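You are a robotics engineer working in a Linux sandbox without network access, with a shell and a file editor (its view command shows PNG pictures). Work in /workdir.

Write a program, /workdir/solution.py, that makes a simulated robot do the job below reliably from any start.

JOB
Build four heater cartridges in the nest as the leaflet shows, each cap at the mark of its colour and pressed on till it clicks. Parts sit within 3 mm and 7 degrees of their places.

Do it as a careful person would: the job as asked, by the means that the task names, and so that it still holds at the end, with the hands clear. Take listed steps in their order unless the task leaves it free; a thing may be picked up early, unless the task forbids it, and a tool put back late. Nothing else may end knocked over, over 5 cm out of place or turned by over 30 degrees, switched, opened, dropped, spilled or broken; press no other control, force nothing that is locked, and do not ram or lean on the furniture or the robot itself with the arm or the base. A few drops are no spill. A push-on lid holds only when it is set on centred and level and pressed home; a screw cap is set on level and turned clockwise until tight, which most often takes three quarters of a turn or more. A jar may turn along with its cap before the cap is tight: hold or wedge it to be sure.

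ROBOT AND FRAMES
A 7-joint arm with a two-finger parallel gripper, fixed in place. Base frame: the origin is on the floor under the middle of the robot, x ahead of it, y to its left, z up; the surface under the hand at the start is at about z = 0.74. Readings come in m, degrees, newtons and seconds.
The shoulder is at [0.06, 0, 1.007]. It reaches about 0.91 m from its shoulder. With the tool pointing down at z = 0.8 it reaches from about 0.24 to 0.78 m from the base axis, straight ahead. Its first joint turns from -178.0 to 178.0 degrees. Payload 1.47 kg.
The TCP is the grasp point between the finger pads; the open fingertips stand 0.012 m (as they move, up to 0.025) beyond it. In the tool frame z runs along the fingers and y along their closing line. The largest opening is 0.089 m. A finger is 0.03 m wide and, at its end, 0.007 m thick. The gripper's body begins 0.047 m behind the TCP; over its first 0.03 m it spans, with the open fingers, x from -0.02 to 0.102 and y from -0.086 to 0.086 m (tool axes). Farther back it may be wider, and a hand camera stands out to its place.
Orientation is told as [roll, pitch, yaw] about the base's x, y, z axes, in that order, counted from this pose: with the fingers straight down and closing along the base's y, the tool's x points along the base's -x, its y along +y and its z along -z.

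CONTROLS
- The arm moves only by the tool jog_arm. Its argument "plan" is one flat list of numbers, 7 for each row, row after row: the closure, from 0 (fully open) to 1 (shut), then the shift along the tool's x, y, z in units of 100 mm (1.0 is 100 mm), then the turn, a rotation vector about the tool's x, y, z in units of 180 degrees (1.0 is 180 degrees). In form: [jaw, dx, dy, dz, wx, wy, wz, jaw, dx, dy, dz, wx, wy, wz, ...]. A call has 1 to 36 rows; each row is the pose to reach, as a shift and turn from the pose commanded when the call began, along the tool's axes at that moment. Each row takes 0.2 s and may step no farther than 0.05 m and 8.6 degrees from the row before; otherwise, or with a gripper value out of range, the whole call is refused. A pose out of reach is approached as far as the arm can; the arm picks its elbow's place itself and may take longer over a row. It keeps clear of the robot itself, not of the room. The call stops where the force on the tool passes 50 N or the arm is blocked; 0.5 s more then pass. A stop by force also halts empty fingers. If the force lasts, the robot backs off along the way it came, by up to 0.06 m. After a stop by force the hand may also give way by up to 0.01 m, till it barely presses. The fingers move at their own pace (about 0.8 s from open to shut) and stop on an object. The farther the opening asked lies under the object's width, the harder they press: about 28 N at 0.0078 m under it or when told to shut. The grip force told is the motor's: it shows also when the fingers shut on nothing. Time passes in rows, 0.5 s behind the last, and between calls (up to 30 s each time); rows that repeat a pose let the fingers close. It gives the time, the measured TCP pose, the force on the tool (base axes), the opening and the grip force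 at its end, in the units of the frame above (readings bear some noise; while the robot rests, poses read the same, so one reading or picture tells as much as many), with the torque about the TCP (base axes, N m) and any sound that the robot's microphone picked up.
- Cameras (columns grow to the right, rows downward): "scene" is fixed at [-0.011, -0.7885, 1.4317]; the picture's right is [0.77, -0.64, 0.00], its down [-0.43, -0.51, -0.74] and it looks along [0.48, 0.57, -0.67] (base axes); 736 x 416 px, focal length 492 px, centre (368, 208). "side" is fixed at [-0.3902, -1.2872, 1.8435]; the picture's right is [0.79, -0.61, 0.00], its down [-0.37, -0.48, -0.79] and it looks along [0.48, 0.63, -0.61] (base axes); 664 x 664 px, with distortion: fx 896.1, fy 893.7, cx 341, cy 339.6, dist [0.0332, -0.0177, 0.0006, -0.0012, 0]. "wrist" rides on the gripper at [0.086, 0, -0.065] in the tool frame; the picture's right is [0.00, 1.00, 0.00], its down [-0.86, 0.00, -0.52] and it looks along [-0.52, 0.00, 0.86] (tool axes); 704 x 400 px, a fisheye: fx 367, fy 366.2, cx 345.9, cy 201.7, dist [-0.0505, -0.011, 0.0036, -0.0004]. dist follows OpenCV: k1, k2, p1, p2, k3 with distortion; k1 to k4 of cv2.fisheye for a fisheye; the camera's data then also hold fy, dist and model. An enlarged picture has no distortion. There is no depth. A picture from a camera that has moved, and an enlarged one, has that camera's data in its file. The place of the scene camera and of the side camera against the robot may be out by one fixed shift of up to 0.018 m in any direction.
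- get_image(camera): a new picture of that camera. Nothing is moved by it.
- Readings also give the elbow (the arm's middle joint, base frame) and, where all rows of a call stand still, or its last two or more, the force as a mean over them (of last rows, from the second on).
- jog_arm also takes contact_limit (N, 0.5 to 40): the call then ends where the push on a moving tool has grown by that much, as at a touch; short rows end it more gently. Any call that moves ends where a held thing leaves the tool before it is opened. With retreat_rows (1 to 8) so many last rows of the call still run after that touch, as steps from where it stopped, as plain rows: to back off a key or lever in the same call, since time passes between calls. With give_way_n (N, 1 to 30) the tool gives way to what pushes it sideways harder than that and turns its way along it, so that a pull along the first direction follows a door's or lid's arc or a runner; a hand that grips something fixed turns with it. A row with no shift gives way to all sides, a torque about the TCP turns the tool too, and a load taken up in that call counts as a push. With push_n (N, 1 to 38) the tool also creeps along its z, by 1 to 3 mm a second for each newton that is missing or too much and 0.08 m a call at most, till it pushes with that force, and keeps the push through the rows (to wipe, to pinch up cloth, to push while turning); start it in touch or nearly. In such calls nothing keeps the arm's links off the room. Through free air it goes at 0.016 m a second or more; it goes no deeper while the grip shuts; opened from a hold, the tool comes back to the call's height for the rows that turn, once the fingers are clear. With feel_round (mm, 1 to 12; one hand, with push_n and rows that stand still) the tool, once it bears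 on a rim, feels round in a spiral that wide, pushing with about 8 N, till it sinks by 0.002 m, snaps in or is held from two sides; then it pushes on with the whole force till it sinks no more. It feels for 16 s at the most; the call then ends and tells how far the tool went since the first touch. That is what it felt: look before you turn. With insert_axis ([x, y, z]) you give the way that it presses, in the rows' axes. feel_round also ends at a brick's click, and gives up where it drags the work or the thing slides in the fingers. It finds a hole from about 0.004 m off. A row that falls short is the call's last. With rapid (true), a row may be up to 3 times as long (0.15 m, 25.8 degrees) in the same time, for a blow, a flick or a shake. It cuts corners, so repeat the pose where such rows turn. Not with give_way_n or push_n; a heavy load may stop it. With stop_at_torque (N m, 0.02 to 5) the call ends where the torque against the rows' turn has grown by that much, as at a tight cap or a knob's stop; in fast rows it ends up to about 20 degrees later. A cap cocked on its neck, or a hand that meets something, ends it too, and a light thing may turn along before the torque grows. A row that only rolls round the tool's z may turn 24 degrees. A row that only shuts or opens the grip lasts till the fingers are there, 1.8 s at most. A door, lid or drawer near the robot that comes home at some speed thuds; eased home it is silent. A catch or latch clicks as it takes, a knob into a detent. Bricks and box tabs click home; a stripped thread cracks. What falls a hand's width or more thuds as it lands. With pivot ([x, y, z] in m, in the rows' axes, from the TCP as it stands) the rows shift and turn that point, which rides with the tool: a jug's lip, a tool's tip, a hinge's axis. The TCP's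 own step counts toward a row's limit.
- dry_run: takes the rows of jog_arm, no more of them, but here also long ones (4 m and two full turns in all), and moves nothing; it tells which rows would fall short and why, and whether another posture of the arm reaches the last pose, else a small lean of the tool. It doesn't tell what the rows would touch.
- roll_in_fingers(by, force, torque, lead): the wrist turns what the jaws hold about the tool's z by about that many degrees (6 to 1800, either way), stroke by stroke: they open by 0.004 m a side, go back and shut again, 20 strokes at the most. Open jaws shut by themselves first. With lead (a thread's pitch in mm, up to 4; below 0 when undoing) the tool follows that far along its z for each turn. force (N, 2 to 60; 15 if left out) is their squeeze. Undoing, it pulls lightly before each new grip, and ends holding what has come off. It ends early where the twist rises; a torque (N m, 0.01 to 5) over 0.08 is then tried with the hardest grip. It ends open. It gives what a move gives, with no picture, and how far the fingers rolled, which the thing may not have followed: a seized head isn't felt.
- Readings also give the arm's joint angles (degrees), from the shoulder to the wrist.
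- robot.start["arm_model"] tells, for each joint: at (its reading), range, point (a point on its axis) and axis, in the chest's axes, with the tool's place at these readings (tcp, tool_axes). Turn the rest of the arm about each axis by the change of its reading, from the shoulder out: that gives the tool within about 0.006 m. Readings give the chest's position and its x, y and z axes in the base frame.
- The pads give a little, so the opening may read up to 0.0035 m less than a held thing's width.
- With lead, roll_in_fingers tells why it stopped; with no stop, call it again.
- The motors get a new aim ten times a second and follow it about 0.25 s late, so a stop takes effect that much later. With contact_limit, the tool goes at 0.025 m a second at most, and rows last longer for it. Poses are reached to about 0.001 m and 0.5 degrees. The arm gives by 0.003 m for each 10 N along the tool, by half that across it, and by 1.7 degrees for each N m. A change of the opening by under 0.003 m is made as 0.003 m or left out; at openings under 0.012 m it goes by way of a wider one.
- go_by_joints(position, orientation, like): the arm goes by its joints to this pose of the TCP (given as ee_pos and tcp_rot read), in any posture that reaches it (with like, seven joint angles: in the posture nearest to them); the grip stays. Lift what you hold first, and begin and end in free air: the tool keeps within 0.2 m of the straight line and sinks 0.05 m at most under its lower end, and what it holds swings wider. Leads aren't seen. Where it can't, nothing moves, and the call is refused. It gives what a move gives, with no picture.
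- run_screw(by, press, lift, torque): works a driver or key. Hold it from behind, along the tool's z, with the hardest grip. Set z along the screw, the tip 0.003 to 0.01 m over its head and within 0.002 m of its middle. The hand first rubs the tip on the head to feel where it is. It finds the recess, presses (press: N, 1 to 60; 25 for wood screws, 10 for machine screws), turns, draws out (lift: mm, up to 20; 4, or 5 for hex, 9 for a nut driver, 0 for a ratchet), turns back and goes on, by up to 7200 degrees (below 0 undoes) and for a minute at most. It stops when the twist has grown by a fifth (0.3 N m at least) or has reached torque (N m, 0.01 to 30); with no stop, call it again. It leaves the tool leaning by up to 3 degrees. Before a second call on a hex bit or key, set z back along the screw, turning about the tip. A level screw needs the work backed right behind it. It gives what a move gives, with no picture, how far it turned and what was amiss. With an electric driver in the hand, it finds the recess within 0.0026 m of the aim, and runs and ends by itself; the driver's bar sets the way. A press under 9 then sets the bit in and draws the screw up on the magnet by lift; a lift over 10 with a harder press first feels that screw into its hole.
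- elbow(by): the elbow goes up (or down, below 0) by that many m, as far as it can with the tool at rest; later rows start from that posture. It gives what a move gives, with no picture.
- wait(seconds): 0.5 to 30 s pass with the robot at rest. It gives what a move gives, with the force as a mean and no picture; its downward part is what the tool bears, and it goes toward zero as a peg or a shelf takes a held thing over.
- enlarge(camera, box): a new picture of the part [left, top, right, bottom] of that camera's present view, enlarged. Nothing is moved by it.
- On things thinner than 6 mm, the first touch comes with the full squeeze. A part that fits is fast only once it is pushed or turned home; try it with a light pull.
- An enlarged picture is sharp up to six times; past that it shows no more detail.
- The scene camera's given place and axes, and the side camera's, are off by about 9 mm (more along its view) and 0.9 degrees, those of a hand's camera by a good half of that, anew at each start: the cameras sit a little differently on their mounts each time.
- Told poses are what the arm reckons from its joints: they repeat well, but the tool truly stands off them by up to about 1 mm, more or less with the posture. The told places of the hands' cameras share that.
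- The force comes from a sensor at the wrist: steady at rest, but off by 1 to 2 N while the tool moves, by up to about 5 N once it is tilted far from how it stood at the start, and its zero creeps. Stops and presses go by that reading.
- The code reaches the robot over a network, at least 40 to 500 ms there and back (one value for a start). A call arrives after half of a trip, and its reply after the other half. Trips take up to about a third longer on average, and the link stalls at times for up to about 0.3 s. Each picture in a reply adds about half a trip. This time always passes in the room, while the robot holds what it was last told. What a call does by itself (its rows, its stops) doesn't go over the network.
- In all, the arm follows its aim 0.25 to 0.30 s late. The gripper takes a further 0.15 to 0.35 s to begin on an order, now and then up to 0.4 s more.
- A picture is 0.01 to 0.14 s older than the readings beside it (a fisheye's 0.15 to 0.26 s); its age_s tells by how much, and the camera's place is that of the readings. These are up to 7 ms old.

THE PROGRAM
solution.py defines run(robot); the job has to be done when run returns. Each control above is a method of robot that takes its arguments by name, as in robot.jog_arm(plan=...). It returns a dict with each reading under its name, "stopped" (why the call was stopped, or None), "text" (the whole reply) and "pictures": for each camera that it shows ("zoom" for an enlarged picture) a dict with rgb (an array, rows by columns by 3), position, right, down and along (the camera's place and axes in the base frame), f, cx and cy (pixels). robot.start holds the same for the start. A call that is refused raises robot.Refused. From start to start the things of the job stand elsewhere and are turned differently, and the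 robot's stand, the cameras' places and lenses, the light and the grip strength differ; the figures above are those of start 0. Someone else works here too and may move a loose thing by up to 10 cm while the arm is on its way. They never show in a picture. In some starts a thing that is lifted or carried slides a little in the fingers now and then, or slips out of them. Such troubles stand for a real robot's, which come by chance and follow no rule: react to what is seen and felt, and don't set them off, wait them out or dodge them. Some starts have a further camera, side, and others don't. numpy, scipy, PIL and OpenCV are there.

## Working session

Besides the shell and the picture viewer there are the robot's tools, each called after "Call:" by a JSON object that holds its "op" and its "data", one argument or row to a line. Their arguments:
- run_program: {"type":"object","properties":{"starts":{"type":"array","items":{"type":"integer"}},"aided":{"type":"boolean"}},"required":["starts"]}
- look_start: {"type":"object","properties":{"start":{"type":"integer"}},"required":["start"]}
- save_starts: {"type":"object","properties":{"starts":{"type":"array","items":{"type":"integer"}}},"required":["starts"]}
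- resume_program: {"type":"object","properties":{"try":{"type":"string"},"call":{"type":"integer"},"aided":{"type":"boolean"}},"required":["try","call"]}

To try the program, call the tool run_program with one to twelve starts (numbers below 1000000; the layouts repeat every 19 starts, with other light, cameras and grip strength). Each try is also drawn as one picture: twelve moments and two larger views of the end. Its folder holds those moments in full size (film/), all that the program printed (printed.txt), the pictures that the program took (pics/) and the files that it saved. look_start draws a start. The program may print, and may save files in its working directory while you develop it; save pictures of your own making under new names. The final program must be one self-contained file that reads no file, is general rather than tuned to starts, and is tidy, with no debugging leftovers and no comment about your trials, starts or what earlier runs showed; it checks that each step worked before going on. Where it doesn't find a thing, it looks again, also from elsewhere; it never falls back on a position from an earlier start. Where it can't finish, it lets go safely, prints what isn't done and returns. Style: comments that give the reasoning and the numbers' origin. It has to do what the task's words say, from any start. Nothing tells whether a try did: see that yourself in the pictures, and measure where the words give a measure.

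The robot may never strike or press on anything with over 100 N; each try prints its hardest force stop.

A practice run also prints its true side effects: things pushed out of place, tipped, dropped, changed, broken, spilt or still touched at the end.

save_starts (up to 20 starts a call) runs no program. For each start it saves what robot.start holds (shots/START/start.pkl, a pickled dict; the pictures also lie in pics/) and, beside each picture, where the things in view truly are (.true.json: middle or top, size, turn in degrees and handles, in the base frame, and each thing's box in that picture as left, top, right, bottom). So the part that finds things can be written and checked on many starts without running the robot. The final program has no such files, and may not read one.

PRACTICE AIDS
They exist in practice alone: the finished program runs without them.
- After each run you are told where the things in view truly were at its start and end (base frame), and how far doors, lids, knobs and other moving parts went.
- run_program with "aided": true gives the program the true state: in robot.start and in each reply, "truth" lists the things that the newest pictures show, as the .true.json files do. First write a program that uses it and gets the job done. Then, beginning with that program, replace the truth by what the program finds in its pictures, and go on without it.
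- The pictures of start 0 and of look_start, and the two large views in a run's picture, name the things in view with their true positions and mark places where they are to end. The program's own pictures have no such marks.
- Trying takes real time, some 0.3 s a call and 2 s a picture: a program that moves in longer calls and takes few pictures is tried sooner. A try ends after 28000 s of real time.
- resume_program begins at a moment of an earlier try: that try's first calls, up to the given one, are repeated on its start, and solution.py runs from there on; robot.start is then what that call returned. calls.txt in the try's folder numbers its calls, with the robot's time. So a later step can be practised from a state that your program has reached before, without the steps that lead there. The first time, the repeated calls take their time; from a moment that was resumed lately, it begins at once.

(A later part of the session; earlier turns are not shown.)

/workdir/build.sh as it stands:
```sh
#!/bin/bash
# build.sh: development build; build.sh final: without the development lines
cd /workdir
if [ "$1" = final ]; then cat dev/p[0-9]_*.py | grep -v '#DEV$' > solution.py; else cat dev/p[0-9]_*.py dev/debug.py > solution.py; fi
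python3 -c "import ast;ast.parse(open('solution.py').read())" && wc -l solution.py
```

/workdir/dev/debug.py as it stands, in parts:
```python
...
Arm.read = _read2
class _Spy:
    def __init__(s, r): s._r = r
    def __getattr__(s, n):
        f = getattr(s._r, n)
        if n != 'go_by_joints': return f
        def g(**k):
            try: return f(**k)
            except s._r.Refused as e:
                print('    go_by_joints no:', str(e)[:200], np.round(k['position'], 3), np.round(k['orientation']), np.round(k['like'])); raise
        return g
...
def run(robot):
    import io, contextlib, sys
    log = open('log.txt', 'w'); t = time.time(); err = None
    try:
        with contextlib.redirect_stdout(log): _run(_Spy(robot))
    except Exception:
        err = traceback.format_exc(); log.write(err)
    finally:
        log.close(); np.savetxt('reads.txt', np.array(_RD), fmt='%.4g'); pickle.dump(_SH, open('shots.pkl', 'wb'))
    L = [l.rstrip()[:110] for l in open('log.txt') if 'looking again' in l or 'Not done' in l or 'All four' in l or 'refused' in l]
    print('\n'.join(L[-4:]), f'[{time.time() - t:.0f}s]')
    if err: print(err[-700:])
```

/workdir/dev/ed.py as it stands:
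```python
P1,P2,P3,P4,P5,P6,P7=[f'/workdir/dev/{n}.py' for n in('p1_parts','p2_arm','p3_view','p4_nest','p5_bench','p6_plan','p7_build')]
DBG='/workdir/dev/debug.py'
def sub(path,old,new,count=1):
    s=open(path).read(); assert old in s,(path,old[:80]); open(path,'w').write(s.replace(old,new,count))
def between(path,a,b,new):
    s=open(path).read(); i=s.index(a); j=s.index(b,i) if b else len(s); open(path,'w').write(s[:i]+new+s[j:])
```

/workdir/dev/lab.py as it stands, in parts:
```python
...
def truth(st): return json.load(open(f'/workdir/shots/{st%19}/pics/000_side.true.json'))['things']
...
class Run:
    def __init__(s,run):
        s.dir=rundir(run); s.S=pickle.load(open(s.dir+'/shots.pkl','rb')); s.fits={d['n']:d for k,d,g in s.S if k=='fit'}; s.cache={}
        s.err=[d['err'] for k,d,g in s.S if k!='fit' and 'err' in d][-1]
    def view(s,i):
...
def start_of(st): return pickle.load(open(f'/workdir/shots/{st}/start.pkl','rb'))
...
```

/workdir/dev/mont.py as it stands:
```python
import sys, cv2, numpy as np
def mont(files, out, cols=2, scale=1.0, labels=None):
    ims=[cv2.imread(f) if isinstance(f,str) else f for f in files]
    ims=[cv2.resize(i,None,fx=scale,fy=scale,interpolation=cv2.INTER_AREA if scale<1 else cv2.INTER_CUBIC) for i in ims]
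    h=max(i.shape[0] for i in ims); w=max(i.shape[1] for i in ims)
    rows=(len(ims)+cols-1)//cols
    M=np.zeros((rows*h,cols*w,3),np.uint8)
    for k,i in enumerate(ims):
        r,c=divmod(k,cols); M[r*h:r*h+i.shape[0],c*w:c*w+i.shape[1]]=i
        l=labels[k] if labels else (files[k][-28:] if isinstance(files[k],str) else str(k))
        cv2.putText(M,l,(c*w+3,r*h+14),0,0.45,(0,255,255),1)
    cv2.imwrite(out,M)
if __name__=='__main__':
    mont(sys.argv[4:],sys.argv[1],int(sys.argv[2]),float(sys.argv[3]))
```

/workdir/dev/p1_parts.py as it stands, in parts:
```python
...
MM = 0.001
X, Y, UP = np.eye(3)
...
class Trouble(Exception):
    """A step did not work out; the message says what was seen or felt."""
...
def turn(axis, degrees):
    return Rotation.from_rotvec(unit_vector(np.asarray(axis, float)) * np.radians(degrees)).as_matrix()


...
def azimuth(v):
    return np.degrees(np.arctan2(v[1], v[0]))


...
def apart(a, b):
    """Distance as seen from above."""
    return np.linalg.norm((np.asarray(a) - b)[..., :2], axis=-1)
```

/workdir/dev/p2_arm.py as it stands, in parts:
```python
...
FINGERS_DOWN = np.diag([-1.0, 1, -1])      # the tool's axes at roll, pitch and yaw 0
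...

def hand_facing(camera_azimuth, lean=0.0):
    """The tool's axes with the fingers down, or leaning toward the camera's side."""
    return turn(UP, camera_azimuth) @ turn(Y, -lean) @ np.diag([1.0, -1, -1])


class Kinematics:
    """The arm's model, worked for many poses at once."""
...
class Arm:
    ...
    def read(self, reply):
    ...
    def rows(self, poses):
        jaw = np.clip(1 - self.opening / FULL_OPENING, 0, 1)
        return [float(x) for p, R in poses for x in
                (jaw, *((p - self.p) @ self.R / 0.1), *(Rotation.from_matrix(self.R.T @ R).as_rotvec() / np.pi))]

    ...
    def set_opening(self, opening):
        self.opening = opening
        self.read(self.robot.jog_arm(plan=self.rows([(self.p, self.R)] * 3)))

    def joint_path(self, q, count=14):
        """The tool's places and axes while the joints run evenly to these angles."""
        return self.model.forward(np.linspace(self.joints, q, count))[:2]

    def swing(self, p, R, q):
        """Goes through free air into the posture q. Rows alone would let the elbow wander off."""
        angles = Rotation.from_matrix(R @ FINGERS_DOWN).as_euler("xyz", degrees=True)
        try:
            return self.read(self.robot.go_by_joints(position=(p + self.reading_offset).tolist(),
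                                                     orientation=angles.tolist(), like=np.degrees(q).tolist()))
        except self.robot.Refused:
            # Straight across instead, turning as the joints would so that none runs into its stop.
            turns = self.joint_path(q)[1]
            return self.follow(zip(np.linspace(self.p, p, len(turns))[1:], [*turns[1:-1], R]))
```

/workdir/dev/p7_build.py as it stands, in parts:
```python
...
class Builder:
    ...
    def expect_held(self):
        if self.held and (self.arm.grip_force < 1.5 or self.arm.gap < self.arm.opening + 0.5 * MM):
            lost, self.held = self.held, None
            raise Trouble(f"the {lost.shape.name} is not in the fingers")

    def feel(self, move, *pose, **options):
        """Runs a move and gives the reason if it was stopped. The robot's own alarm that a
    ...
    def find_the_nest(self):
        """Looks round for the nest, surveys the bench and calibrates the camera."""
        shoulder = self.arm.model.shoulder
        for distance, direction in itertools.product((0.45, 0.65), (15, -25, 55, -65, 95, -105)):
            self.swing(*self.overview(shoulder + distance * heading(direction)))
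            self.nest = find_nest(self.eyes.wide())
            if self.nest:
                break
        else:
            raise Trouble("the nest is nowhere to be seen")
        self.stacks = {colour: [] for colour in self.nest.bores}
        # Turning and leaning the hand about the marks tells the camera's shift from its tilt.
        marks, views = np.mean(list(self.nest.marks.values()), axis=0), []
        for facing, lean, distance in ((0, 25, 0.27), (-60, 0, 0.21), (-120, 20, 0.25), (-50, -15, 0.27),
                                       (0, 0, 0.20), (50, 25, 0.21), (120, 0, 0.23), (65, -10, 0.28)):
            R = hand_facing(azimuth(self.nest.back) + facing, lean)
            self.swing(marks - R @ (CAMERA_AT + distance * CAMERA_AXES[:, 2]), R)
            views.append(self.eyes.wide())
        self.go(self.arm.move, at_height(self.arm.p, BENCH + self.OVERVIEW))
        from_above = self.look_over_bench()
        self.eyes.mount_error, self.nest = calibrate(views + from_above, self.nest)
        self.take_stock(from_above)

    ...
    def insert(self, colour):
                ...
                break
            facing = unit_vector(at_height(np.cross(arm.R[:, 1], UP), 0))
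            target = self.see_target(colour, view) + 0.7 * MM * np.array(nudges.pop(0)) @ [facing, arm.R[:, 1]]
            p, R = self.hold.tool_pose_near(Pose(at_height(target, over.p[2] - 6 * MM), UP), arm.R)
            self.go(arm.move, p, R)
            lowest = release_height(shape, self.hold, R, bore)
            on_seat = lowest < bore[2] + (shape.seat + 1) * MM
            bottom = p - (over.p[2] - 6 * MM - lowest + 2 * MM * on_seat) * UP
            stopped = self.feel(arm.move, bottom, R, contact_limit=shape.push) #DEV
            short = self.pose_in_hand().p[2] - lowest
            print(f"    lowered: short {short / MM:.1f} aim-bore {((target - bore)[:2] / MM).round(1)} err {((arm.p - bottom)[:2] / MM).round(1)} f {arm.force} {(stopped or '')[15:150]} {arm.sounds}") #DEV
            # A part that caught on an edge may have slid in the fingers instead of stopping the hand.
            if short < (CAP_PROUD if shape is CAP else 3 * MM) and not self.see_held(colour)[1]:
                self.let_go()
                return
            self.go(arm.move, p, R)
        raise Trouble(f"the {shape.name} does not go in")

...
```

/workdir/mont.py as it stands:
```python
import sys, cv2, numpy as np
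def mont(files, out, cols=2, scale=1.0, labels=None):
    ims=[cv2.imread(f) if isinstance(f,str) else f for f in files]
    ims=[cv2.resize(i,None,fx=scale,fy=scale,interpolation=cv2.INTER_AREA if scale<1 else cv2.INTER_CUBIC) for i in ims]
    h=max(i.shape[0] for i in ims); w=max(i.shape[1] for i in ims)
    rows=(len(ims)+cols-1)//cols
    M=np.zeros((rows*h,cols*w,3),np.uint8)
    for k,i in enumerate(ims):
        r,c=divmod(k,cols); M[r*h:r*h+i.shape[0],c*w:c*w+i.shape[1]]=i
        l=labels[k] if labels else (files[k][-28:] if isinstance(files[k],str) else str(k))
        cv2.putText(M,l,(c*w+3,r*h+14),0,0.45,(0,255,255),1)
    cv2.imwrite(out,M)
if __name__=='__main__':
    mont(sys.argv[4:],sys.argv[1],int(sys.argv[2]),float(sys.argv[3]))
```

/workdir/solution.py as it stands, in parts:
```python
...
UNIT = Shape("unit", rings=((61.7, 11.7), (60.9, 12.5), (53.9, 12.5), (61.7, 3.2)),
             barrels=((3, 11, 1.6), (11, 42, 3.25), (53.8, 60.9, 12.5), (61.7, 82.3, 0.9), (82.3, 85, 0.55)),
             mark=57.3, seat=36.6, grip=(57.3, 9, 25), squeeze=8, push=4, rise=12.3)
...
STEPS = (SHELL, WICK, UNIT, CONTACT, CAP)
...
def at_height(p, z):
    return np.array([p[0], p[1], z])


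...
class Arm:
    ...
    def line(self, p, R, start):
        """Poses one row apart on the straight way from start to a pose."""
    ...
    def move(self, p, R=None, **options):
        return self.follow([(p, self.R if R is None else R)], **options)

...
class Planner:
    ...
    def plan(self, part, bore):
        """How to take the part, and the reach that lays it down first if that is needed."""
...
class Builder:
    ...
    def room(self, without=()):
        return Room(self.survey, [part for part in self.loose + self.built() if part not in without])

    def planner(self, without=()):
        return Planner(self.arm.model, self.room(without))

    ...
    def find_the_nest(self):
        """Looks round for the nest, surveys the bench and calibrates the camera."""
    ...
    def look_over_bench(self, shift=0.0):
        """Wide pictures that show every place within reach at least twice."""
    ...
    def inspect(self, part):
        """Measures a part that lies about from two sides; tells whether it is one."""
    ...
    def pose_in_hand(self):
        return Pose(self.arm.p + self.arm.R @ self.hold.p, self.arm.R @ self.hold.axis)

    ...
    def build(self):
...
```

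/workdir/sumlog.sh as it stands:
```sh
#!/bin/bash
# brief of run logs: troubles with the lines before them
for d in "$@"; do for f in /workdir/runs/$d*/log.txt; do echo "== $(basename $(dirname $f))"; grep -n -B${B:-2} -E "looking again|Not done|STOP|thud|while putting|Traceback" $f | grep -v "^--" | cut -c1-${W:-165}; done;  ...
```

```bash
cd /workdir && cat > /tmp/t.py <<'E'
exec(open('dev/lab.py').read())
for st in range(19):
    T=truth(st); s=start_of(st); sh=Kinematics(s).shoulder
    us=[t for t in T if 'unit' in t['name']]
    sl=np.mean([t['centre'] for t in T if 'shell' in t['name']],0)
    print(st,sh.round(2),np.array(s['ee_pos']).round(2), 'shells',(round(apart(sl,sh),2),round(azimuth(sl-sh))),[(round(float(apart(np.array(u['centre']),sh)),2),round(azimuth(np.array(u['centre'])-sh))) for u in us])
E
python3 /tmp/t.py; grep -h -m1 "^stock" runs/01[0-4]*/log.txt | sed 's/.*nest/nest/'
```

```text
0 [ 0.06 -0.    1.01] [0.46 0.04 1.  ] shells (0.43, 19) [(0.41, -23), (0.44, -44), (0.42, -34), (0.59, -31)]
1 [0.06 0.   1.01] [0.15 0.49 1.07] shells (0.58, 70) [(0.58, 47), (0.67, 28), (0.64, 37), (0.58, 26)]
2 [0.06 0.   1.01] [0.45 0.28 0.99] shells (0.57, 30) [(0.27, -21), (0.54, -10), (0.57, -20), (0.76, -38)]
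3 [0.06 0.   1.01] [0.45 0.   1.02] shells (0.45, 33) [(0.73, -30), (0.67, -55), (0.23, 1), (0.64, -31)]
4 [ 0.06 -0.    1.01] [0.4  0.15 1.06] shells (0.72, 73) [(0.83, 22), (0.83, 18), (0.7, 32), (0.7, 43)]
5 [0.06 0.   1.01] [ 0.49 -0.21  0.99] shells (0.49, 32) [(0.54, -10), (0.75, -34), (0.53, -18), (0.65, -61)]
6 [ 0.06 -0.    1.01] [0.39 0.03 1.09] shells (0.61, 65) [(0.76, -6), (0.45, 3), (0.57, -10), (0.86, 8)]
7 [0.06 0.   1.01] [ 0.45 -0.18  1.02] shells (0.51, 28) [(0.32, -7), (0.45, -63), (0.55, -3), (0.57, -22)]
8 [ 0.06 -0.    1.01] [ 0.52 -0.04  1.05] shells (0.44, 25) [(0.28, -25), (0.39, -36), (0.86, -39), (0.82, -52)]
9 [ 0.06 -0.    1.01] [0.39 0.01 1.09] shells (0.54, 61) [(0.68, 35), (0.82, 14), (0.49, 13), (0.69, 25)]
10 [0.06 0.   1.01] [0.38 0.26 1.07] shells (0.49, 69) [(0.73, -8), (0.56, 29), (0.61, 38), (0.78, 0)]
11 [ 0.06 -0.    1.01] [0.46 0.08 1.09] shells (0.54, 23) [(0.52, -7), (0.56, -15), (0.82, -42), (0.64, -24)]
12 [ 0.06 -0.    1.01] [0.43 0.1  1.05] shells (0.55, 65) [(0.4, 29), (0.61, 19), (0.39, 13), (0.61, 33)]
13 [0.06 0.   1.01] [0.42 0.28 1.09] shells (0.39, 13) [(0.53, -4), (0.63, -46), (0.57, -30), (0.78, -40)]
14 [0.06 0.   1.01] [0.1  0.43 1.  ] shells (0.54, 72) [(0.35, 29), (0.36, 8), (0.73, 13), (0.74, 23)]
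15 [0.06 0.   1.01] [0.46 0.01 1.05] shells (0.53, 61) [(0.37, 12), (0.64, 23), (0.48, 15), (0.83, -4)]
16 [ 0.06 -0.    1.01] [0.05 0.45 0.99] shells (0.62, 69) [(0.61, 36), (0.48, 20), (0.81, 20), (0.68, 26)]
17 [0.06 0.   1.01] [0.48 0.06 1.06] shells (0.5, 65) [(0.39, 26), (0.46, 19), (0.6, 27), (0.78, 16)]
18 [ 0.06 -0.    1.01] [0.46 0.16 1.03] shells (0.65, 69) [(0.47, 28), (0.68, 16), (0.75, 30), (0.83, 17)]
nest [ 0.4921 -0.1807  0.7701] err [ -6.4  -2.9   9.3  11.4 -12.9   0.6]
nest [ 0.492  -0.1807  0.7702] err [ -6.6  -2.5   9.   14.3 -11.6  -0.7]
nest [ 0.4943 -0.0802  0.77  ] err [ 1.  -1.  -7.  -1.9  3.6 -1.7]
nest [0.4408 0.3281 0.7687] err [-4.8 -6.1  1.1  6.4 -9.3 -0.7]
nest [0.4755 0.4324 0.7693] err [ 2.9  2.8  0.8 -7.5  5.   4.6]
nest [ 0.4915 -0.0809  0.7706] err [ -0.3   4.7  -4.5 -14.   10.2   6.2]
nest [0.5103 0.328  0.7693] err [-0.8  0.5 -4.6  3.6  1.3 -5.8]
nest [ 0.493  -0.0809  0.7698] err [-1.4 -4.3  2.9 -1.3 -3.4  3.3]
```

```bash
cd /workdir && cat > /tmp/e.py <<'E'
exec(open('dev/ed.py').read())
sub(P2,'''        self.opening = opening
        self.read(self.robot.jog_arm(plan=self.rows([(self.p, self.R)] * 3)))
''','''        self.opening = opening
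        # A soft part that gives way can set off the robot's alarm for a lost part, which ends the call early.
        for _ in range(3):
            if not self.read(self.robot.jog_arm(plan=self.rows([(self.p, self.R)] * 3))):
                break
''')
sub(P2,'''        angles = Rotation.from_matrix(R @ FINGERS_DOWN).as_euler("xyz", degrees=True)
        try:
            return self.read(self.robot.go_by_joints(position=(p + self.reading_offset).tolist(),
                                                     orientation=angles.tolist(), like=np.degrees(q).tolist()))
''','''        try:
            return self.read(self.robot.go_by_joints(position=(p + self.reading_offset).tolist(),
                                                     orientation=roll_pitch_yaw(R), like=np.degrees(q).tolist()))
''')
sub(P2,'''


def hand_facing(''','''

def roll_pitch_yaw(R):
    """The tool's axes as the robot tells them. Pitch comes last, so that level fingers are no special case."""
    R = R @ FINGERS_DOWN
    yaw = azimuth(R[:, 0])
    R = turn(UP, -yaw) @ R
    return np.degrees([np.arctan2(-R[1, 2], R[1, 1]), np.arctan2(-R[2, 0], R[0, 0])]).tolist() + [float(yaw)]


def hand_facing(''')
sub(P7,'''        if self.held and (self.arm.grip_force < 1.5 or self.arm.gap < self.arm.opening + 0.5 * MM):
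            lost, self.held = self.held, None
            raise Trouble(f"the {lost.shape.name} is not in the fingers")
''','''        """Empty jaws stand at the opening asked with no force, or are shut on each other."""
        for _ in range(2):
            if not self.held or (self.arm.grip_force > 1.5 and self.arm.gap > self.hold.width / 2):
                return
            self.arm.set_opening(self.arm.opening)
        lost, self.held = self.held, None
        raise Trouble(f"the {lost.shape.name} is not in the fingers")
''')
sub(P7,"itertools.product((0.45, 0.65), (15, -25, 55, -65, 95, -105))","itertools.product((0.36, 0.5, 0.65), (15, -15, -45, 45, 75))")
sub(P7,"stopped = self.feel(arm.move, bottom, R, contact_limit=shape.push) #DEV","self.feel(arm.move, bottom, R, contact_limit=shape.push)")
sub(P7," {(stopped or '')[15:150]} {arm.sounds}"," {arm.sounds}")
E
python3 /tmp/e.py && cat > /tmp/t.py <<'E'
exec(open('dev/lab.py').read())
w=0
for R in list(Rotation.random(500,random_state=1).as_matrix())+[hand_facing(30,90),hand_facing(30,-90),hand_facing(-130,90)@turn(UP,30)]:
    R2=Rotation.from_euler('xyz',roll_pitch_yaw(R),degrees=True).as_matrix()@FINGERS_DOWN
    w=max(w,np.abs(R2-R).max())
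print(w)
E
python3 /tmp/t.py; sed -i 's/Pitch comes last, so that level fingers are no special case./The yaw is taken out first, so that level fingers are no special case./' dev/p2_arm.py; ./build.sh
```

```text
7.216449660063518e-16
1583 solution.py
```

Call:
{"op": "run_program", "data": {
  "starts": [8,9,10,11,12,13,14,15,16,17,18,3]
}}

```text
start 8: the program ran to its end; ended at 1244 s after 576 calls; force stops 0; side effects: none; picture: runs/015_start8/film.png
truly, at the start (base frame, m): large shell middle [0.443, 0.268, 0.775], turned -81.0 degrees; large wick middle [0.367, 0.256, 0.766], turned -81.0 degrees; large unit middle [0.314, -0.121, 0.75], turned 48.0 degrees; brass contact middle [0.394, -0.349, 0.75], turned -91.0 degrees; large shell middle [0.454, 0.215, 0.775], turned -81.0 degrees; large wick middle [0.371, 0.202, 0.766], turned -81.0 degrees; large unit middle [0.38, -0.229, 0.75], turned 147.0 degrees; brass contact middle [0.386, -0.403, 0.75], turned -91.0 degrees; large shell middle [0.455, 0.16, 0.775], turned -81.0 degrees; large wick middle [0.378, 0.148, 0.766], turned -81.0 degrees; large unit middle [0.726, -0.54, 0.75], turned -160.0 degrees; brass contact middle [0.39, -0.457, 0.75], turned -91.0 degrees; large shell middle [0.47, 0.108, 0.775], turned -81.0 degrees; large wick middle [0.392, 0.096, 0.766], turned -81.0 degrees; large unit middle [0.567, -0.639, 0.75], turned 112.0 degrees; brass contact middle [0.391, -0.511, 0.75], turned -91.0 degrees
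truly, at the end (base frame, m): large shell middle [0.493, -0.101, 0.777], turned -112.0 degrees; large wick middle [0.494, -0.044, 0.77], turned -132.0 degrees; large unit middle [0.494, -0.217, 0.792], turned 88.0 degrees; brass contact middle [0.494, -0.101, 0.817], turned -50.0 degrees; large shell middle [0.493, -0.043, 0.777], turned -121.0 degrees; large wick middle [0.494, -0.159, 0.77], turned -126.0 degrees; large unit middle [0.493, -0.101, 0.792], turned -39.0 degrees; brass contact middle [0.494, -0.044, 0.817], turned -47.0 degrees; large shell middle [0.493, -0.159, 0.777], turned -121.0 degrees; large wick middle [0.494, -0.217, 0.77], turned -132.0 degrees; large unit middle [0.494, -0.044, 0.792], turned -99.0 degrees; brass contact middle [0.494, -0.16, 0.817], turned -60.0 degrees; large shell middle [0.493, -0.217, 0.777], turned -121.0 degrees; large wick middle [0.493, -0.101, 0.77], turned -116.0 degrees; large unit middle [0.494, -0.159, 0.792], turned 115.0 degrees; brass contact middle [0.494, -0.217, 0.817], turned -61.0 degrees
blue wick: the wick is no longer where it was seen; looking again
blue unit: the unit is not in the fingers; looking again
All four cartridges are built. [2216s]

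start 9: the simulator could not run this start; take another

start 10: the simulator could not run this start; take another

start 11: the program ran to its end; ended at 1023 s after 596 calls; force stops 0; side effects: none; picture: runs/015_start11/film.png
truly, at the start (base frame, m): large shell middle [0.553, 0.293, 0.775], turned -85.0 degrees; large wick middle [0.476, 0.286, 0.766], turned -85.0 degrees; large unit middle [0.576, -0.06, 0.75], turned 85.0 degrees; brass contact middle [0.359, -0.404, 0.75], turned -82.0 degrees; large shell middle [0.561, 0.24, 0.775], turned -85.0 degrees; large wick middle [0.478, 0.232, 0.766], turned -85.0 degrees; large unit middle [0.601, -0.148, 0.75], turned 146.0 degrees; brass contact middle [0.359, -0.459, 0.75], turned -82.0 degrees; large shell middle [0.559, 0.185, 0.775], turned -85.0 degrees; large wick middle [0.481, 0.178, 0.766], turned -85.0 degrees; large unit middle [0.664, -0.553, 0.75], turned 101.0 degrees; brass contact middle [0.371, -0.512, 0.75], turned -82.0 degrees; large shell middle [0.57, 0.132, 0.775], turned -85.0 degrees; large wick middle [0.492, 0.125, 0.766], turned -85.0 degrees; large unit middle [0.647, -0.26, 0.75], turned 5.0 degrees; brass contact middle [0.379, -0.565, 0.75], turned -82.0 degrees
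truly, at the end (base frame, m): large shell middle [0.493, -0.043, 0.777], turned -127.0 degrees; large wick middle [0.493, -0.159, 0.77], turned -130.0 degrees; large unit middle [0.494, -0.043, 0.792], turned 17.0 degrees; brass contact middle [0.494, -0.1, 0.817], turned -44.0 degrees; large shell middle [0.493, -0.101, 0.777], turned -127.0 degrees; large wick middle [0.493, -0.101, 0.77], turned -121.0 degrees; large unit middle [0.493, -0.101, 0.792], turned -13.0 degrees; brass contact middle [0.494, -0.159, 0.817], turned -42.0 degrees; large shell middle [0.493, -0.159, 0.777], turned -134.0 degrees; large wick middle [0.493, -0.043, 0.77], turned -114.0 degrees; large unit middle [0.493, -0.217, 0.792], turned 147.0 degrees; brass contact middle [0.494, -0.043, 0.817], turned -32.0 degrees; large shell middle [0.493, -0.217, 0.777], turned -124.0 degrees; large wick middle [0.493, -0.217, 0.77], turned -133.0 degrees; large unit middle [0.493, -0.16, 0.792], turned -49.0 degrees; brass contact middle [0.494, -0.217, 0.817], turned -52.0 degrees
red wick: the wick is no longer where it was seen; looking again
red cap: the cap is not in the fingers; looking again
All four cartridges are built. [2070s]

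start 12: the simulator could not run this start; take another

start 13: the simulator could not run this start; take another

start 14: the simulator could not run this start; take another

start 15: the program ran to its end; ended at 971 s after 556 calls; force stops 0; side effects: none; picture: runs/015_start15/film.png
truly, at the start (base frame, m): large shell middle [0.284, 0.539, 0.775], turned -66.0 degrees; large wick middle [0.214, 0.509, 0.766], turned -66.0 degrees; large unit middle [0.418, 0.078, 0.75], turned 79.0 degrees; brass contact middle [0.578, 0.014, 0.75], turned -39.0 degrees; large shell middle [0.309, 0.491, 0.775], turned -66.0 degrees; large wick middle [0.232, 0.458, 0.766], turned -66.0 degrees; large unit middle [0.653, 0.253, 0.75], turned -104.0 degrees; brass contact middle [0.615, -0.026, 0.75], turned -39.0 degrees; large shell middle [0.324, 0.439, 0.775], turned -66.0 degrees; large wick middle [0.252, 0.407, 0.766], turned -66.0 degrees; large unit middle [0.522, 0.12, 0.75], turned 170.0 degrees; brass contact middle [0.66, -0.056, 0.75], turned -39.0 degrees; large shell middle [0.351, 0.392, 0.775], turned -66.0 degrees; large wick middle [0.279, 0.36, 0.766], turned -66.0 degrees; large unit middle [0.883, -0.059, 0.75], turned 57.0 degrees; brass contact middle [0.702, -0.09, 0.75], turned -39.0 degrees
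truly, at the end (base frame, m): large shell middle [0.45, 0.319, 0.777], turned -97.0 degrees; large wick middle [0.49, 0.277, 0.77], turned -104.0 degrees; large unit middle [0.491, 0.278, 0.792], turned 100.0 degrees; brass contact middle [0.45, 0.319, 0.817], turned 1.0 degrees; large shell middle [0.491, 0.278, 0.777], turned -95.0 degrees; large wick middle [0.45, 0.319, 0.77], turned -95.0 degrees; large unit middle [0.45, 0.319, 0.792], turned 12.0 degrees; brass contact middle [0.532, 0.237, 0.817], turned -7.0 degrees; large shell middle [0.532, 0.236, 0.777], turned -96.0 degrees; large wick middle [0.532, 0.237, 0.77], turned -99.0 degrees; large unit middle [0.573, 0.195, 0.792], turned -162.0 degrees; brass contact middle [0.491, 0.278, 0.817], turned -1.0 degrees; large shell middle [0.573, 0.195, 0.777], turned -100.0 degrees; large wick middle [0.573, 0.195, 0.77], turned -119.0 degrees; large unit middle [0.532, 0.237, 0.792], turned 151.0 degrees; brass contact middle [0.574, 0.195, 0.817], turned -11.0 degrees
blue wick: the wick is not in the fingers; looking again
yellow wick: the wick is no longer where it was seen; looking again
All four cartridges are built. [2063s]

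start 16: the simulator could not run this start; take another

start 17: the program ran to its end; ended at 1059 s after 516 calls; force stops 0; side effects: none; picture: runs/015_start17/film.png
truly, at the start (base frame, m): large shell middle [0.216, 0.509, 0.775], turned -43.0 degrees; large wick middle [0.164, 0.453, 0.766], turned -43.0 degrees; large unit middle [0.408, 0.168, 0.75], turned 78.0 degrees; brass contact middle [0.611, 0.007, 0.75], turned -59.0 degrees; large shell middle [0.257, 0.474, 0.775], turned -43.0 degrees; large wick middle [0.2, 0.413, 0.766], turned -43.0 degrees; large unit middle [0.499, 0.149, 0.75], turned -178.0 degrees; brass contact middle [0.633, -0.043, 0.75], turned -59.0 degrees; large shell middle [0.292, 0.431, 0.775], turned -43.0 degrees; large wick middle [0.238, 0.374, 0.766], turned -43.0 degrees; large unit middle [0.597, 0.277, 0.75], turned 27.0 degrees; brass contact middle [0.665, -0.087, 0.75], turned -59.0 degrees; large shell middle [0.335, 0.399, 0.775], turned -43.0 degrees; large wick middle [0.281, 0.342, 0.766], turned -43.0 degrees; large unit middle [0.806, 0.218, 0.75], turned 178.0 degrees; brass contact middle [0.693, -0.133, 0.75], turned -59.0 degrees
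truly, at the end (base frame, m): large shell middle [0.491, 0.278, 0.777], turned -83.0 degrees; large wick middle [0.45, 0.319, 0.77], turned -94.0 degrees; large unit middle [0.532, 0.236, 0.792], turned 128.0 degrees; brass contact middle [0.532, 0.236, 0.817], turned -30.0 degrees; large shell middle [0.45, 0.319, 0.777], turned -74.0 degrees; large wick middle [0.532, 0.236, 0.77], turned -79.0 degrees; large unit middle [0.45, 0.319, 0.792], turned 16.0 degrees; brass contact middle [0.491, 0.277, 0.817], turned -30.0 degrees; large shell middle [0.573, 0.195, 0.777], turned -95.0 degrees; large wick middle [0.573, 0.195, 0.77], turned -83.0 degrees; large unit middle [0.491, 0.277, 0.792], turned 30.0 degrees; brass contact middle [0.573, 0.195, 0.817], turned -29.0 degrees; large shell middle [0.532, 0.236, 0.777], turned -74.0 degrees; large wick middle [0.491, 0.278, 0.77], turned -75.0 degrees; large unit middle [0.573, 0.195, 0.792], turned 143.0 degrees; brass contact middle [0.451, 0.319, 0.817], turned -9.0 degrees
All four cartridges are built. [2073s]

start 18: the program ran to its end; ended at 1048 s after 543 calls; force stops 0; side effects: none; picture: runs/015_start18/film.png
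truly, at the start (base frame, m): large shell middle [0.244, 0.673, 0.775], turned -54.0 degrees; large wick middle [0.183, 0.628, 0.766], turned -54.0 degrees; large unit middle [0.476, 0.22, 0.75], turned -174.0 degrees; brass contact middle [0.565, 0.113, 0.75], turned -45.0 degrees; large shell middle [0.279, 0.631, 0.775], turned -54.0 degrees; large wick middle [0.211, 0.582, 0.766], turned -54.0 degrees; large unit middle [0.715, 0.188, 0.75], turned 71.0 degrees; brass contact middle [0.598, 0.07, 0.75], turned -45.0 degrees; large shell middle [0.305, 0.584, 0.775], turned -54.0 degrees; large wick middle [0.242, 0.537, 0.766], turned -54.0 degrees; large unit middle [0.706, 0.376, 0.75], turned -101.0 degrees; brass contact middle [0.64, 0.035, 0.75], turned -45.0 degrees; large shell middle [0.342, 0.544, 0.775], turned -54.0 degrees; large wick middle [0.279, 0.498, 0.766], turned -54.0 degrees; large unit middle [0.85, 0.239, 0.75], turned -143.0 degrees; brass contact middle [0.679, -0.002, 0.75], turned -45.0 degrees
truly, at the end (base frame, m): large shell middle [0.45, 0.46, 0.777], turned -75.0 degrees; large wick middle [0.491, 0.42, 0.77], turned -80.0 degrees; large unit middle [0.491, 0.419, 0.792], turned 133.0 degrees; brass contact middle [0.572, 0.337, 0.817], turned -25.0 degrees; large shell middle [0.573, 0.337, 0.777], turned -93.0 degrees; large wick middle [0.45, 0.46, 0.77], turned -79.0 degrees; large unit middle [0.573, 0.337, 0.792], turned -3.0 degrees; brass contact middle [0.532, 0.378, 0.817], turned -15.0 degrees; large shell middle [0.532, 0.378, 0.777], turned -80.0 degrees; large wick middle [0.532, 0.378, 0.77], turned -87.0 degrees; large unit middle [0.532, 0.378, 0.792], turned -128.0 degrees; brass contact middle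 [0.45, 0.46, 0.817], turned 5.0 degrees; large shell middle [0.491, 0.419, 0.777], turned -77.0 degrees; large wick middle [0.572, 0.337, 0.77], turned -95.0 degrees; large unit middle [0.45, 0.46, 0.792], turned -165.0 degrees; brass contact middle [0.491, 0.42, 0.817], turned -4.0 degrees
All four cartridges are built. [2112s]

start 3: the program ran to its end; ended at 1091 s after 564 calls; force stops 0; side effects: none; picture: runs/015_start3/film.png
truly, at the start (base frame, m): large shell middle [0.443, 0.326, 0.775], turned -93.0 degrees; large wick middle [0.367, 0.33, 0.766], turned -93.0 degrees; large unit middle [0.691, -0.358, 0.75], turned 158.0 degrees; brass contact middle [0.276, -0.244, 0.75], turned -92.0 degrees; large shell middle [0.443, 0.272, 0.775], turned -93.0 degrees; large wick middle [0.36, 0.276, 0.766], turned -93.0 degrees; large unit middle [0.447, -0.544, 0.75], turned -132.0 degrees; brass contact middle [0.267, -0.298, 0.75], turned -92.0 degrees; large shell middle [0.434, 0.218, 0.775], turned -93.0 degrees; large wick middle [0.355, 0.222, 0.766], turned -93.0 degrees; large unit middle [0.292, 0.006, 0.75], turned -52.0 degrees; brass contact middle [0.27, -0.352, 0.75], turned -92.0 degrees; large shell middle [0.437, 0.164, 0.775], turned -93.0 degrees; large wick middle [0.359, 0.168, 0.766], turned -93.0 degrees; large unit middle [0.606, -0.325, 0.75], turned 54.0 degrees; brass contact middle [0.269, -0.406, 0.75], turned -92.0 degrees
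truly, at the end (base frame, m): large shell middle [0.443, -0.001, 0.777], turned -134.0 degrees; large wick middle [0.444, -0.001, 0.77], turned -138.0 degrees; large unit middle [0.443, -0.117, 0.792], turned 42.0 degrees; brass contact middle [0.444, 0.057, 0.817], turned -31.0 degrees; large shell middle [0.443, 0.057, 0.777], turned -123.0 degrees; large wick middle [0.443, 0.057, 0.77], turned -122.0 degrees; large unit middle [0.444, -0.059, 0.792], turned -102.0 degrees; brass contact middle [0.444, -0.059, 0.817], turned -43.0 degrees; large shell middle [0.443, -0.117, 0.777], turned -154.0 degrees; large wick middle [0.443, -0.059, 0.77], turned -146.0 degrees; large unit middle [0.444, -0.001, 0.792], turned 23.0 degrees; brass contact middle [0.444, -0.001, 0.817], turned -33.0 degrees; large shell middle [0.443, -0.059, 0.777], turned -123.0 degrees; large wick middle [0.444, -0.118, 0.77], turned -128.0 degrees; large unit middle [0.444, 0.057, 0.792], turned -33.0 degrees; brass contact middle [0.443, -0.117, 0.817], turned -53.0 degrees
blue wick: the wick is no longer where it was seen; looking again
All four cartridges are built. [2139s]
```

```bash
cd /workdir; ls runs | grep 015; ls -la runs/015_start9 2>/dev/null | head; dmesg 2>/dev/null | tail -5; cat /sys/fs/cgroup/memory.events /sys/fs/cgroup/memory.peak /sys/fs/cgroup/memory.max 2>/dev/null; df -h /workdir | tail -1; du -sh runs; B=3 ./sumlog.sh 015 | head -90
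```

```text
015_start10
015_start11
015_start12
015_start13
015_start14
015_start15
015_start16
015_start17
015_start18
015_start3
015_start8
015_start9
total 108
drwxr-xr-x  4 agent agent  4096 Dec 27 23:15 .
drwxr-xr-x 35 agent agent  4096 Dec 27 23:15 ..
drwxr-xr-x  2 agent agent 12288 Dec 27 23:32 .link
-rw-r--r--  1 agent agent     0 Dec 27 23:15 log.txt
drwxr-xr-x  2 agent agent  4096 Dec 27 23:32 pics
-rw-r--r--  1 agent agent     0 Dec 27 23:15 printed.txt
-rw-r--r--  1 agent agent 83563 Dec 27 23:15 solution.py
/dev/vda        252G  3.9G   78G   5% /
2.4G	runs
== 015_start10
== 015_start11
60-  #37 t268 seated wick fit 0.83 p [ 0.4917 -0.0996  0.7912] off-vertical 0.0 off [-0.9  0.8  0.1]
61-wick red: at [0.4791 0.1784 0.7832] [0. 0. 1.] fit 0.61 tilt -0 [ 0.  0. 10.] cost 0.0 
62-  #38 t276 pick wick fit 0.06 p [0.4755 0.1929 0.7792] off-vertical 0.0 
63:red wick: the wick is no longer where it was seen; looking again
198-cap red: at [ 0.4367 -0.502   0.7605] [0. 0. 1.] fit 0.75 tilt -0 [ 0.  0. 12.] cost 0.0 
199-  #112 t920 pick cap fit 0.91 p [ 0.4359 -0.5021  0.7607] off-vertical 0.0 
200-    grip 33.2 22.4 f [ 0.41 -0.09 -0.09]
201:    heard thud 931.1
202:    STOP 931.1 the held thing left the tool; the commanded pose is now the measured one
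203:red cap: the cap is not in the fingers; looking again
== 015_start12
== 015_start13
== 015_start14
== 015_start15
36-    grip 19.2 6.9 f [-0.57 -0.47  1.5 ]
37-  #22 t208 held wick fit 0.79 p [0.5734 0.1923 0.8634] off-vertical 0.4 hand [ 0.3  0.1 11. ] 
38-  #23 t208 target shell fit 0.75 p [0.5718 0.1933 0.8077] off-vertical 0.0 
39:    STOP 214.6 stopped in row 1: the held thing left the tool; the commanded pose is now the measured one
40:blue wick: the wick is not in the fingers; looking again
41-  #24 t221 seated wick fit 0.77 p [0.5717 0.1928 0.7926] off-vertical 0.0 off [-0.7 -1.4  0.9]
42-wick green: at [0.251  0.4056 0.7856] [0. 0. 1.] fit 0.58 tilt -0 [ 0.  0. 10.] cost 0.0 
43-  #25 t227 pick wick fit 0.85 p [0.2518 0.4063 0.7882] off-vertical 0.0 
44:    STOP 234.2 stopped in row 3: the held thing left the tool; the commanded pose is now the measured one
50-  #29 t256 seated wick fit 0.77 p [0.5318 0.2337 0.7922] off-vertical 0.0 off [ 0.5 -1.5  0.5]
51-wick yellow: at [0.2311 0.4562 0.7849] [0. 0. 1.] fit 0.56 tilt -0 [ 0.  0. 10.] cost 0.0 
52-  #30 t262 pick wick fit 0.04 p [0.2429 0.4464 0.7765] off-vertical 0.0 
53:yellow wick: the wick is no longer where it was seen; looking again
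56-stock [('shell', []), ('wick', [0.69, 0.67]), ('unit', [0.59, 0.58, 0.57, 0.53]), ('contact', [0.65, 0.65, 0.64, 0.62]), ('cap', [0.76, 0.76, 0.72, 0.72])] 15s ne
57-wick yellow: at [0.2134 0.5076 0.7884] [0. 0. 1.] fit 0.69 tilt -0 [ 0.  0. 10.] cost 0.0 
58-  #33 t325 pick wick fit 0.86 p [0.2143 0.5078 0.7882] off-vertical 0.0 
59:    STOP 331.5 stopped in row 3: the held thing left the tool; the commanded pose is now the measured one
== 015_start16
== 015_start17
== 015_start18
36-  #22 t230 seated shell fit 0.93 p [0.4486 0.4604 0.8089] off-vertical 0.0 off [ 0.2 -0.  -0. ]
37-wick blue: at [0.2781 0.4978 0.7883] [0. 0. 1.] fit 0.73 tilt -0 [ 0.  0. 10.] cost 0.0 
38-  #23 t236 pick wick fit 0.88 p [0.2784 0.4978 0.7896] off-vertical 0.0 
39:    STOP 244.3 stopped in row 3: the held thing left the tool; the commanded pose is now the measured one
45-  #27 t268 seated wick fit 0.82 p [0.5714 0.3383 0.7938] off-vertical 0.0 off [-0.3  0.7  0.9]
46-wick green: at [0.2406 0.5374 0.7882] [0. 0. 1.] fit 0.73 tilt -0 [ 0.  0. 10.] cost 0.0 
47-  #28 t276 pick wick fit 0.89 p [0.2409 0.5374 0.7894] off-vertical 0.0 
48:    STOP 283.9 stopped in row 3: the held thing left the tool; the commanded pose is now the measured one
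54-  #32 t306 seated wick fit 0.84 p [0.5306 0.3786 0.7938] off-vertical 0.0 off [0.  0.1 0.9]
55-wick yellow: at [0.1812 0.6278 0.789 ] [0. 0. 1.] fit 0.71 tilt -0 [ 0.  0. 10.] cost 0.0 
56-  #33 t315 pick wick fit 0.86 p [0.1819 0.628  0.7899] off-vertical 0.0 
57:    STOP 323.5 stopped in row 3: the held thing left the tool; the commanded pose is now the measured one
58:    STOP 325.0 stopped in row 3: the held thing left the tool; the commanded pose is now the measured one
59:    STOP 326.5 stopped in row 3: the held thing left the tool; the commanded pose is now the measured one
65-  #37 t349 seated wick fit 0.85 p [0.4894 0.42   0.7935] off-vertical 0.0 off [-0.1  0.6  0.7]
66-wick red: at [0.2101 0.582  0.7883] [0. 0. 1.] fit 0.71 tilt -0 [ 0.  0. 10.] cost 0.0 
67-  #38 t356 pick wick fit 0.88 p [0.2108 0.582  0.7897] off-vertical 0.0 
68:    STOP 363.4 stopped in row 3: the held thing left the tool; the commanded pose is now the measured one
69:    STOP 365.3 stopped in row 3: the held thing left the tool; the commanded pose is now the measured one
== 015_start3
33-  #20 t202 seated shell fit 0.91 p [0.4421 0.0563 0.8079] off-vertical 0.0 off [-0.3 -0.1 -0.3]
34-wick blue: at [0.3583 0.1675 0.7889] [0. 0. 1.] fit 0.73 tilt -0 [ 0.  0. 10.] cost 0.1 
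35-  #21 t208 pick wick fit 0.05 p [0.3157 0.1417 0.7487] off-vertical 0.0 
36:blue wick: the wick is no longer where it was seen; looking again
162-    press [-5.1  2.8 25.7] [ 0.1 -0.4 -1. ] []
163-    heard snap 919.8
164-    press [-7.5  4.4 31.2] [ 0.2  1.  -1.7] ['snap']
165:    STOP 921.1 stopped in row 2: the held thing left the tool; the commanded pose is now the measured one
== 015_start8
33-  #20 t228 seated shell fit 0.92 p [ 0.4931 -0.043   0.8074] off-vertical 0.0 off [-0.7 -0.5 -0.3]
34-wick blue: at [0.3932 0.0968 0.7882] [0. 0. 1.] fit 0.74 tilt -0 [ 0.  0. 10.] cost 0.1 
35-  #21 t234 pick wick fit 0.07 p [0.3847 0.1018 0.7816] off-vertical 0.0 
36:blue wick: the wick is no longer where it was seen; looking again
76-unit blue: at [ 0.5802 -0.6326  0.7529] [0.91 0.36 0.21] fit 0.55 tilt -0 [ 0.  0. 32.] cost 1.0 lay 0.9
77-  #47 t534 pick unit fit 0.64 p [ 0.5803 -0.6337  0.7529] off-vertical 77.7 
78-    grip 8.0 28.2 f [0.   0.62 0.73]
79:    STOP 548.5 stopped in row 20: the held thing left the tool; the commanded pose is now the measured one
80:blue unit: the unit is not in the fingers; looking again
213-    press [-3.5  1.2 20.6] [ 0.5  0.2 -1.1] []
214-    heard snap 1234.6
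215-    press [-1.5  1.8 19.5] [ 0.1  0.9 -2.2] ['snap']
216:    STOP 1236.2 stopped in row 2: the held thing left the tool; the commanded pose is now the measured one
== 015_start9
```

```bash
cd /workdir
cat > build.sh <<'E'
#!/bin/bash
# build.sh: development build; build.sh final: without the development lines; build.sh NAME: with experiment dev/x_NAME.py
cd /workdir
if [ "$1" = final ]; then cat dev/p[0-9]_*.py | grep -v '#DEV$' > solution.py; else cat dev/p[0-9]_*.py dev/debug.py ${1:+dev/x_$1.py} > solution.py; fi
python3 -c "import ast;ast.parse(open('solution.py').read())" && wc -l solution.py
E
python3 - <<'E'
exec(open('dev/ed.py').read())
sub(DBG,"log = open('log.txt', 'w');","log = open('log.txt', 'w', buffering=1);")
sub(DBG,"    print('\\n'.join(L[-4:]), f'[{time.time() - t:.0f}s]')","    import resource\n    print('\\n'.join(L[-4:]), f'[{time.time() - t:.0f}s cpu {time.process_time():.0f}s {resource.getrusage(0).ru_maxrss >> 10} MB]')")
sub(DBG,"class _Spy:","_TRUTH = {}\nclass _Spy:")
sub(DBG,"        if n != 'go_by_joints': return f\n","""        if n in ('get_image', 'enlarge'):
            def h(**k):
                r = f(**k)
                if r.get('truth'): _SH.append(('truth', r['truth'], None))
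                return r
            return h
        if n != 'go_by_joints': return f
""")
sub('dev/lab.py',"if k!='fit' and 'err' in d","if k not in('fit','truth','mark') and 'err' in d")
E
cat > dev/x_scatter.py <<'E'

# experiment: let every part fall on its way to the nest, then survey
_rng = np.random.default_rng()
def _drop(self, colour, share):
    arm = self.arm; shape = self.held.shape; bore = self.nest.bores[colour]
    z = self.room().ceiling + 0.02 + shape.below + _rng.uniform(0, 0.03) + (arm.p[2] - self.pose_in_hand().p[2])
    a = at_height(arm.p, z); b = at_height(bore, z)
    if share > 0.1: arm.move(a)
    else: a = arm.p; b = a + 0.03 * UP
    end = a + share * (b - a)
    poses = arm.line(end, arm.R, (arm.p, arm.R)); step = (end - a) / len(poses) * (share < 0.9)
    rows = arm.rows(poses); arm.opening = self.hold.width + 4 * MM
    rows = np.array(rows + arm.rows([(end + step * min(i, 2), arm.R) for i in (1, 2, 3)])).reshape(-1, 7)
    rows[-5:, 0] = rows[-1, 0]
    arm.read(arm.robot.jog_arm(plan=rows.ravel().tolist()))
    print('DROPPED', shape.name, round(share, 2), arm.p.round(3))
    arm.set_opening(max(self.hold.width - shape.squeeze * MM, 0))
def _build(self):
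    self.find_the_nest()
    for shape in _rng.permutation(np.array(STEPS, object)):
        for part in [p for p in self.loose if p.shape is shape][:3]:
            try:
                if shape is UNIT and not self.inspect(part): continue
                colour = _rng.choice(list(self.nest.bores))
                pick, laying = self.planner([part]).plan(part, self.nest.bores[colour])
                self.pick(part, pick); _drop(self, colour, _rng.uniform(0, 1)); self.held = None
                self.arm.move(at_height(self.arm.p, 0.93))
            except Trouble as t:
                print('trouble', t); self.held = None; self.arm.set_opening(self.arm.gap + 0.01); self.arm.move(at_height(self.arm.p, 0.93))
        _SH.append(('mark', shape.name, None))
        self.look_over_bench()
Builder.build = _build
E
./build.sh scatter
```

```text
1623 solution.py
```

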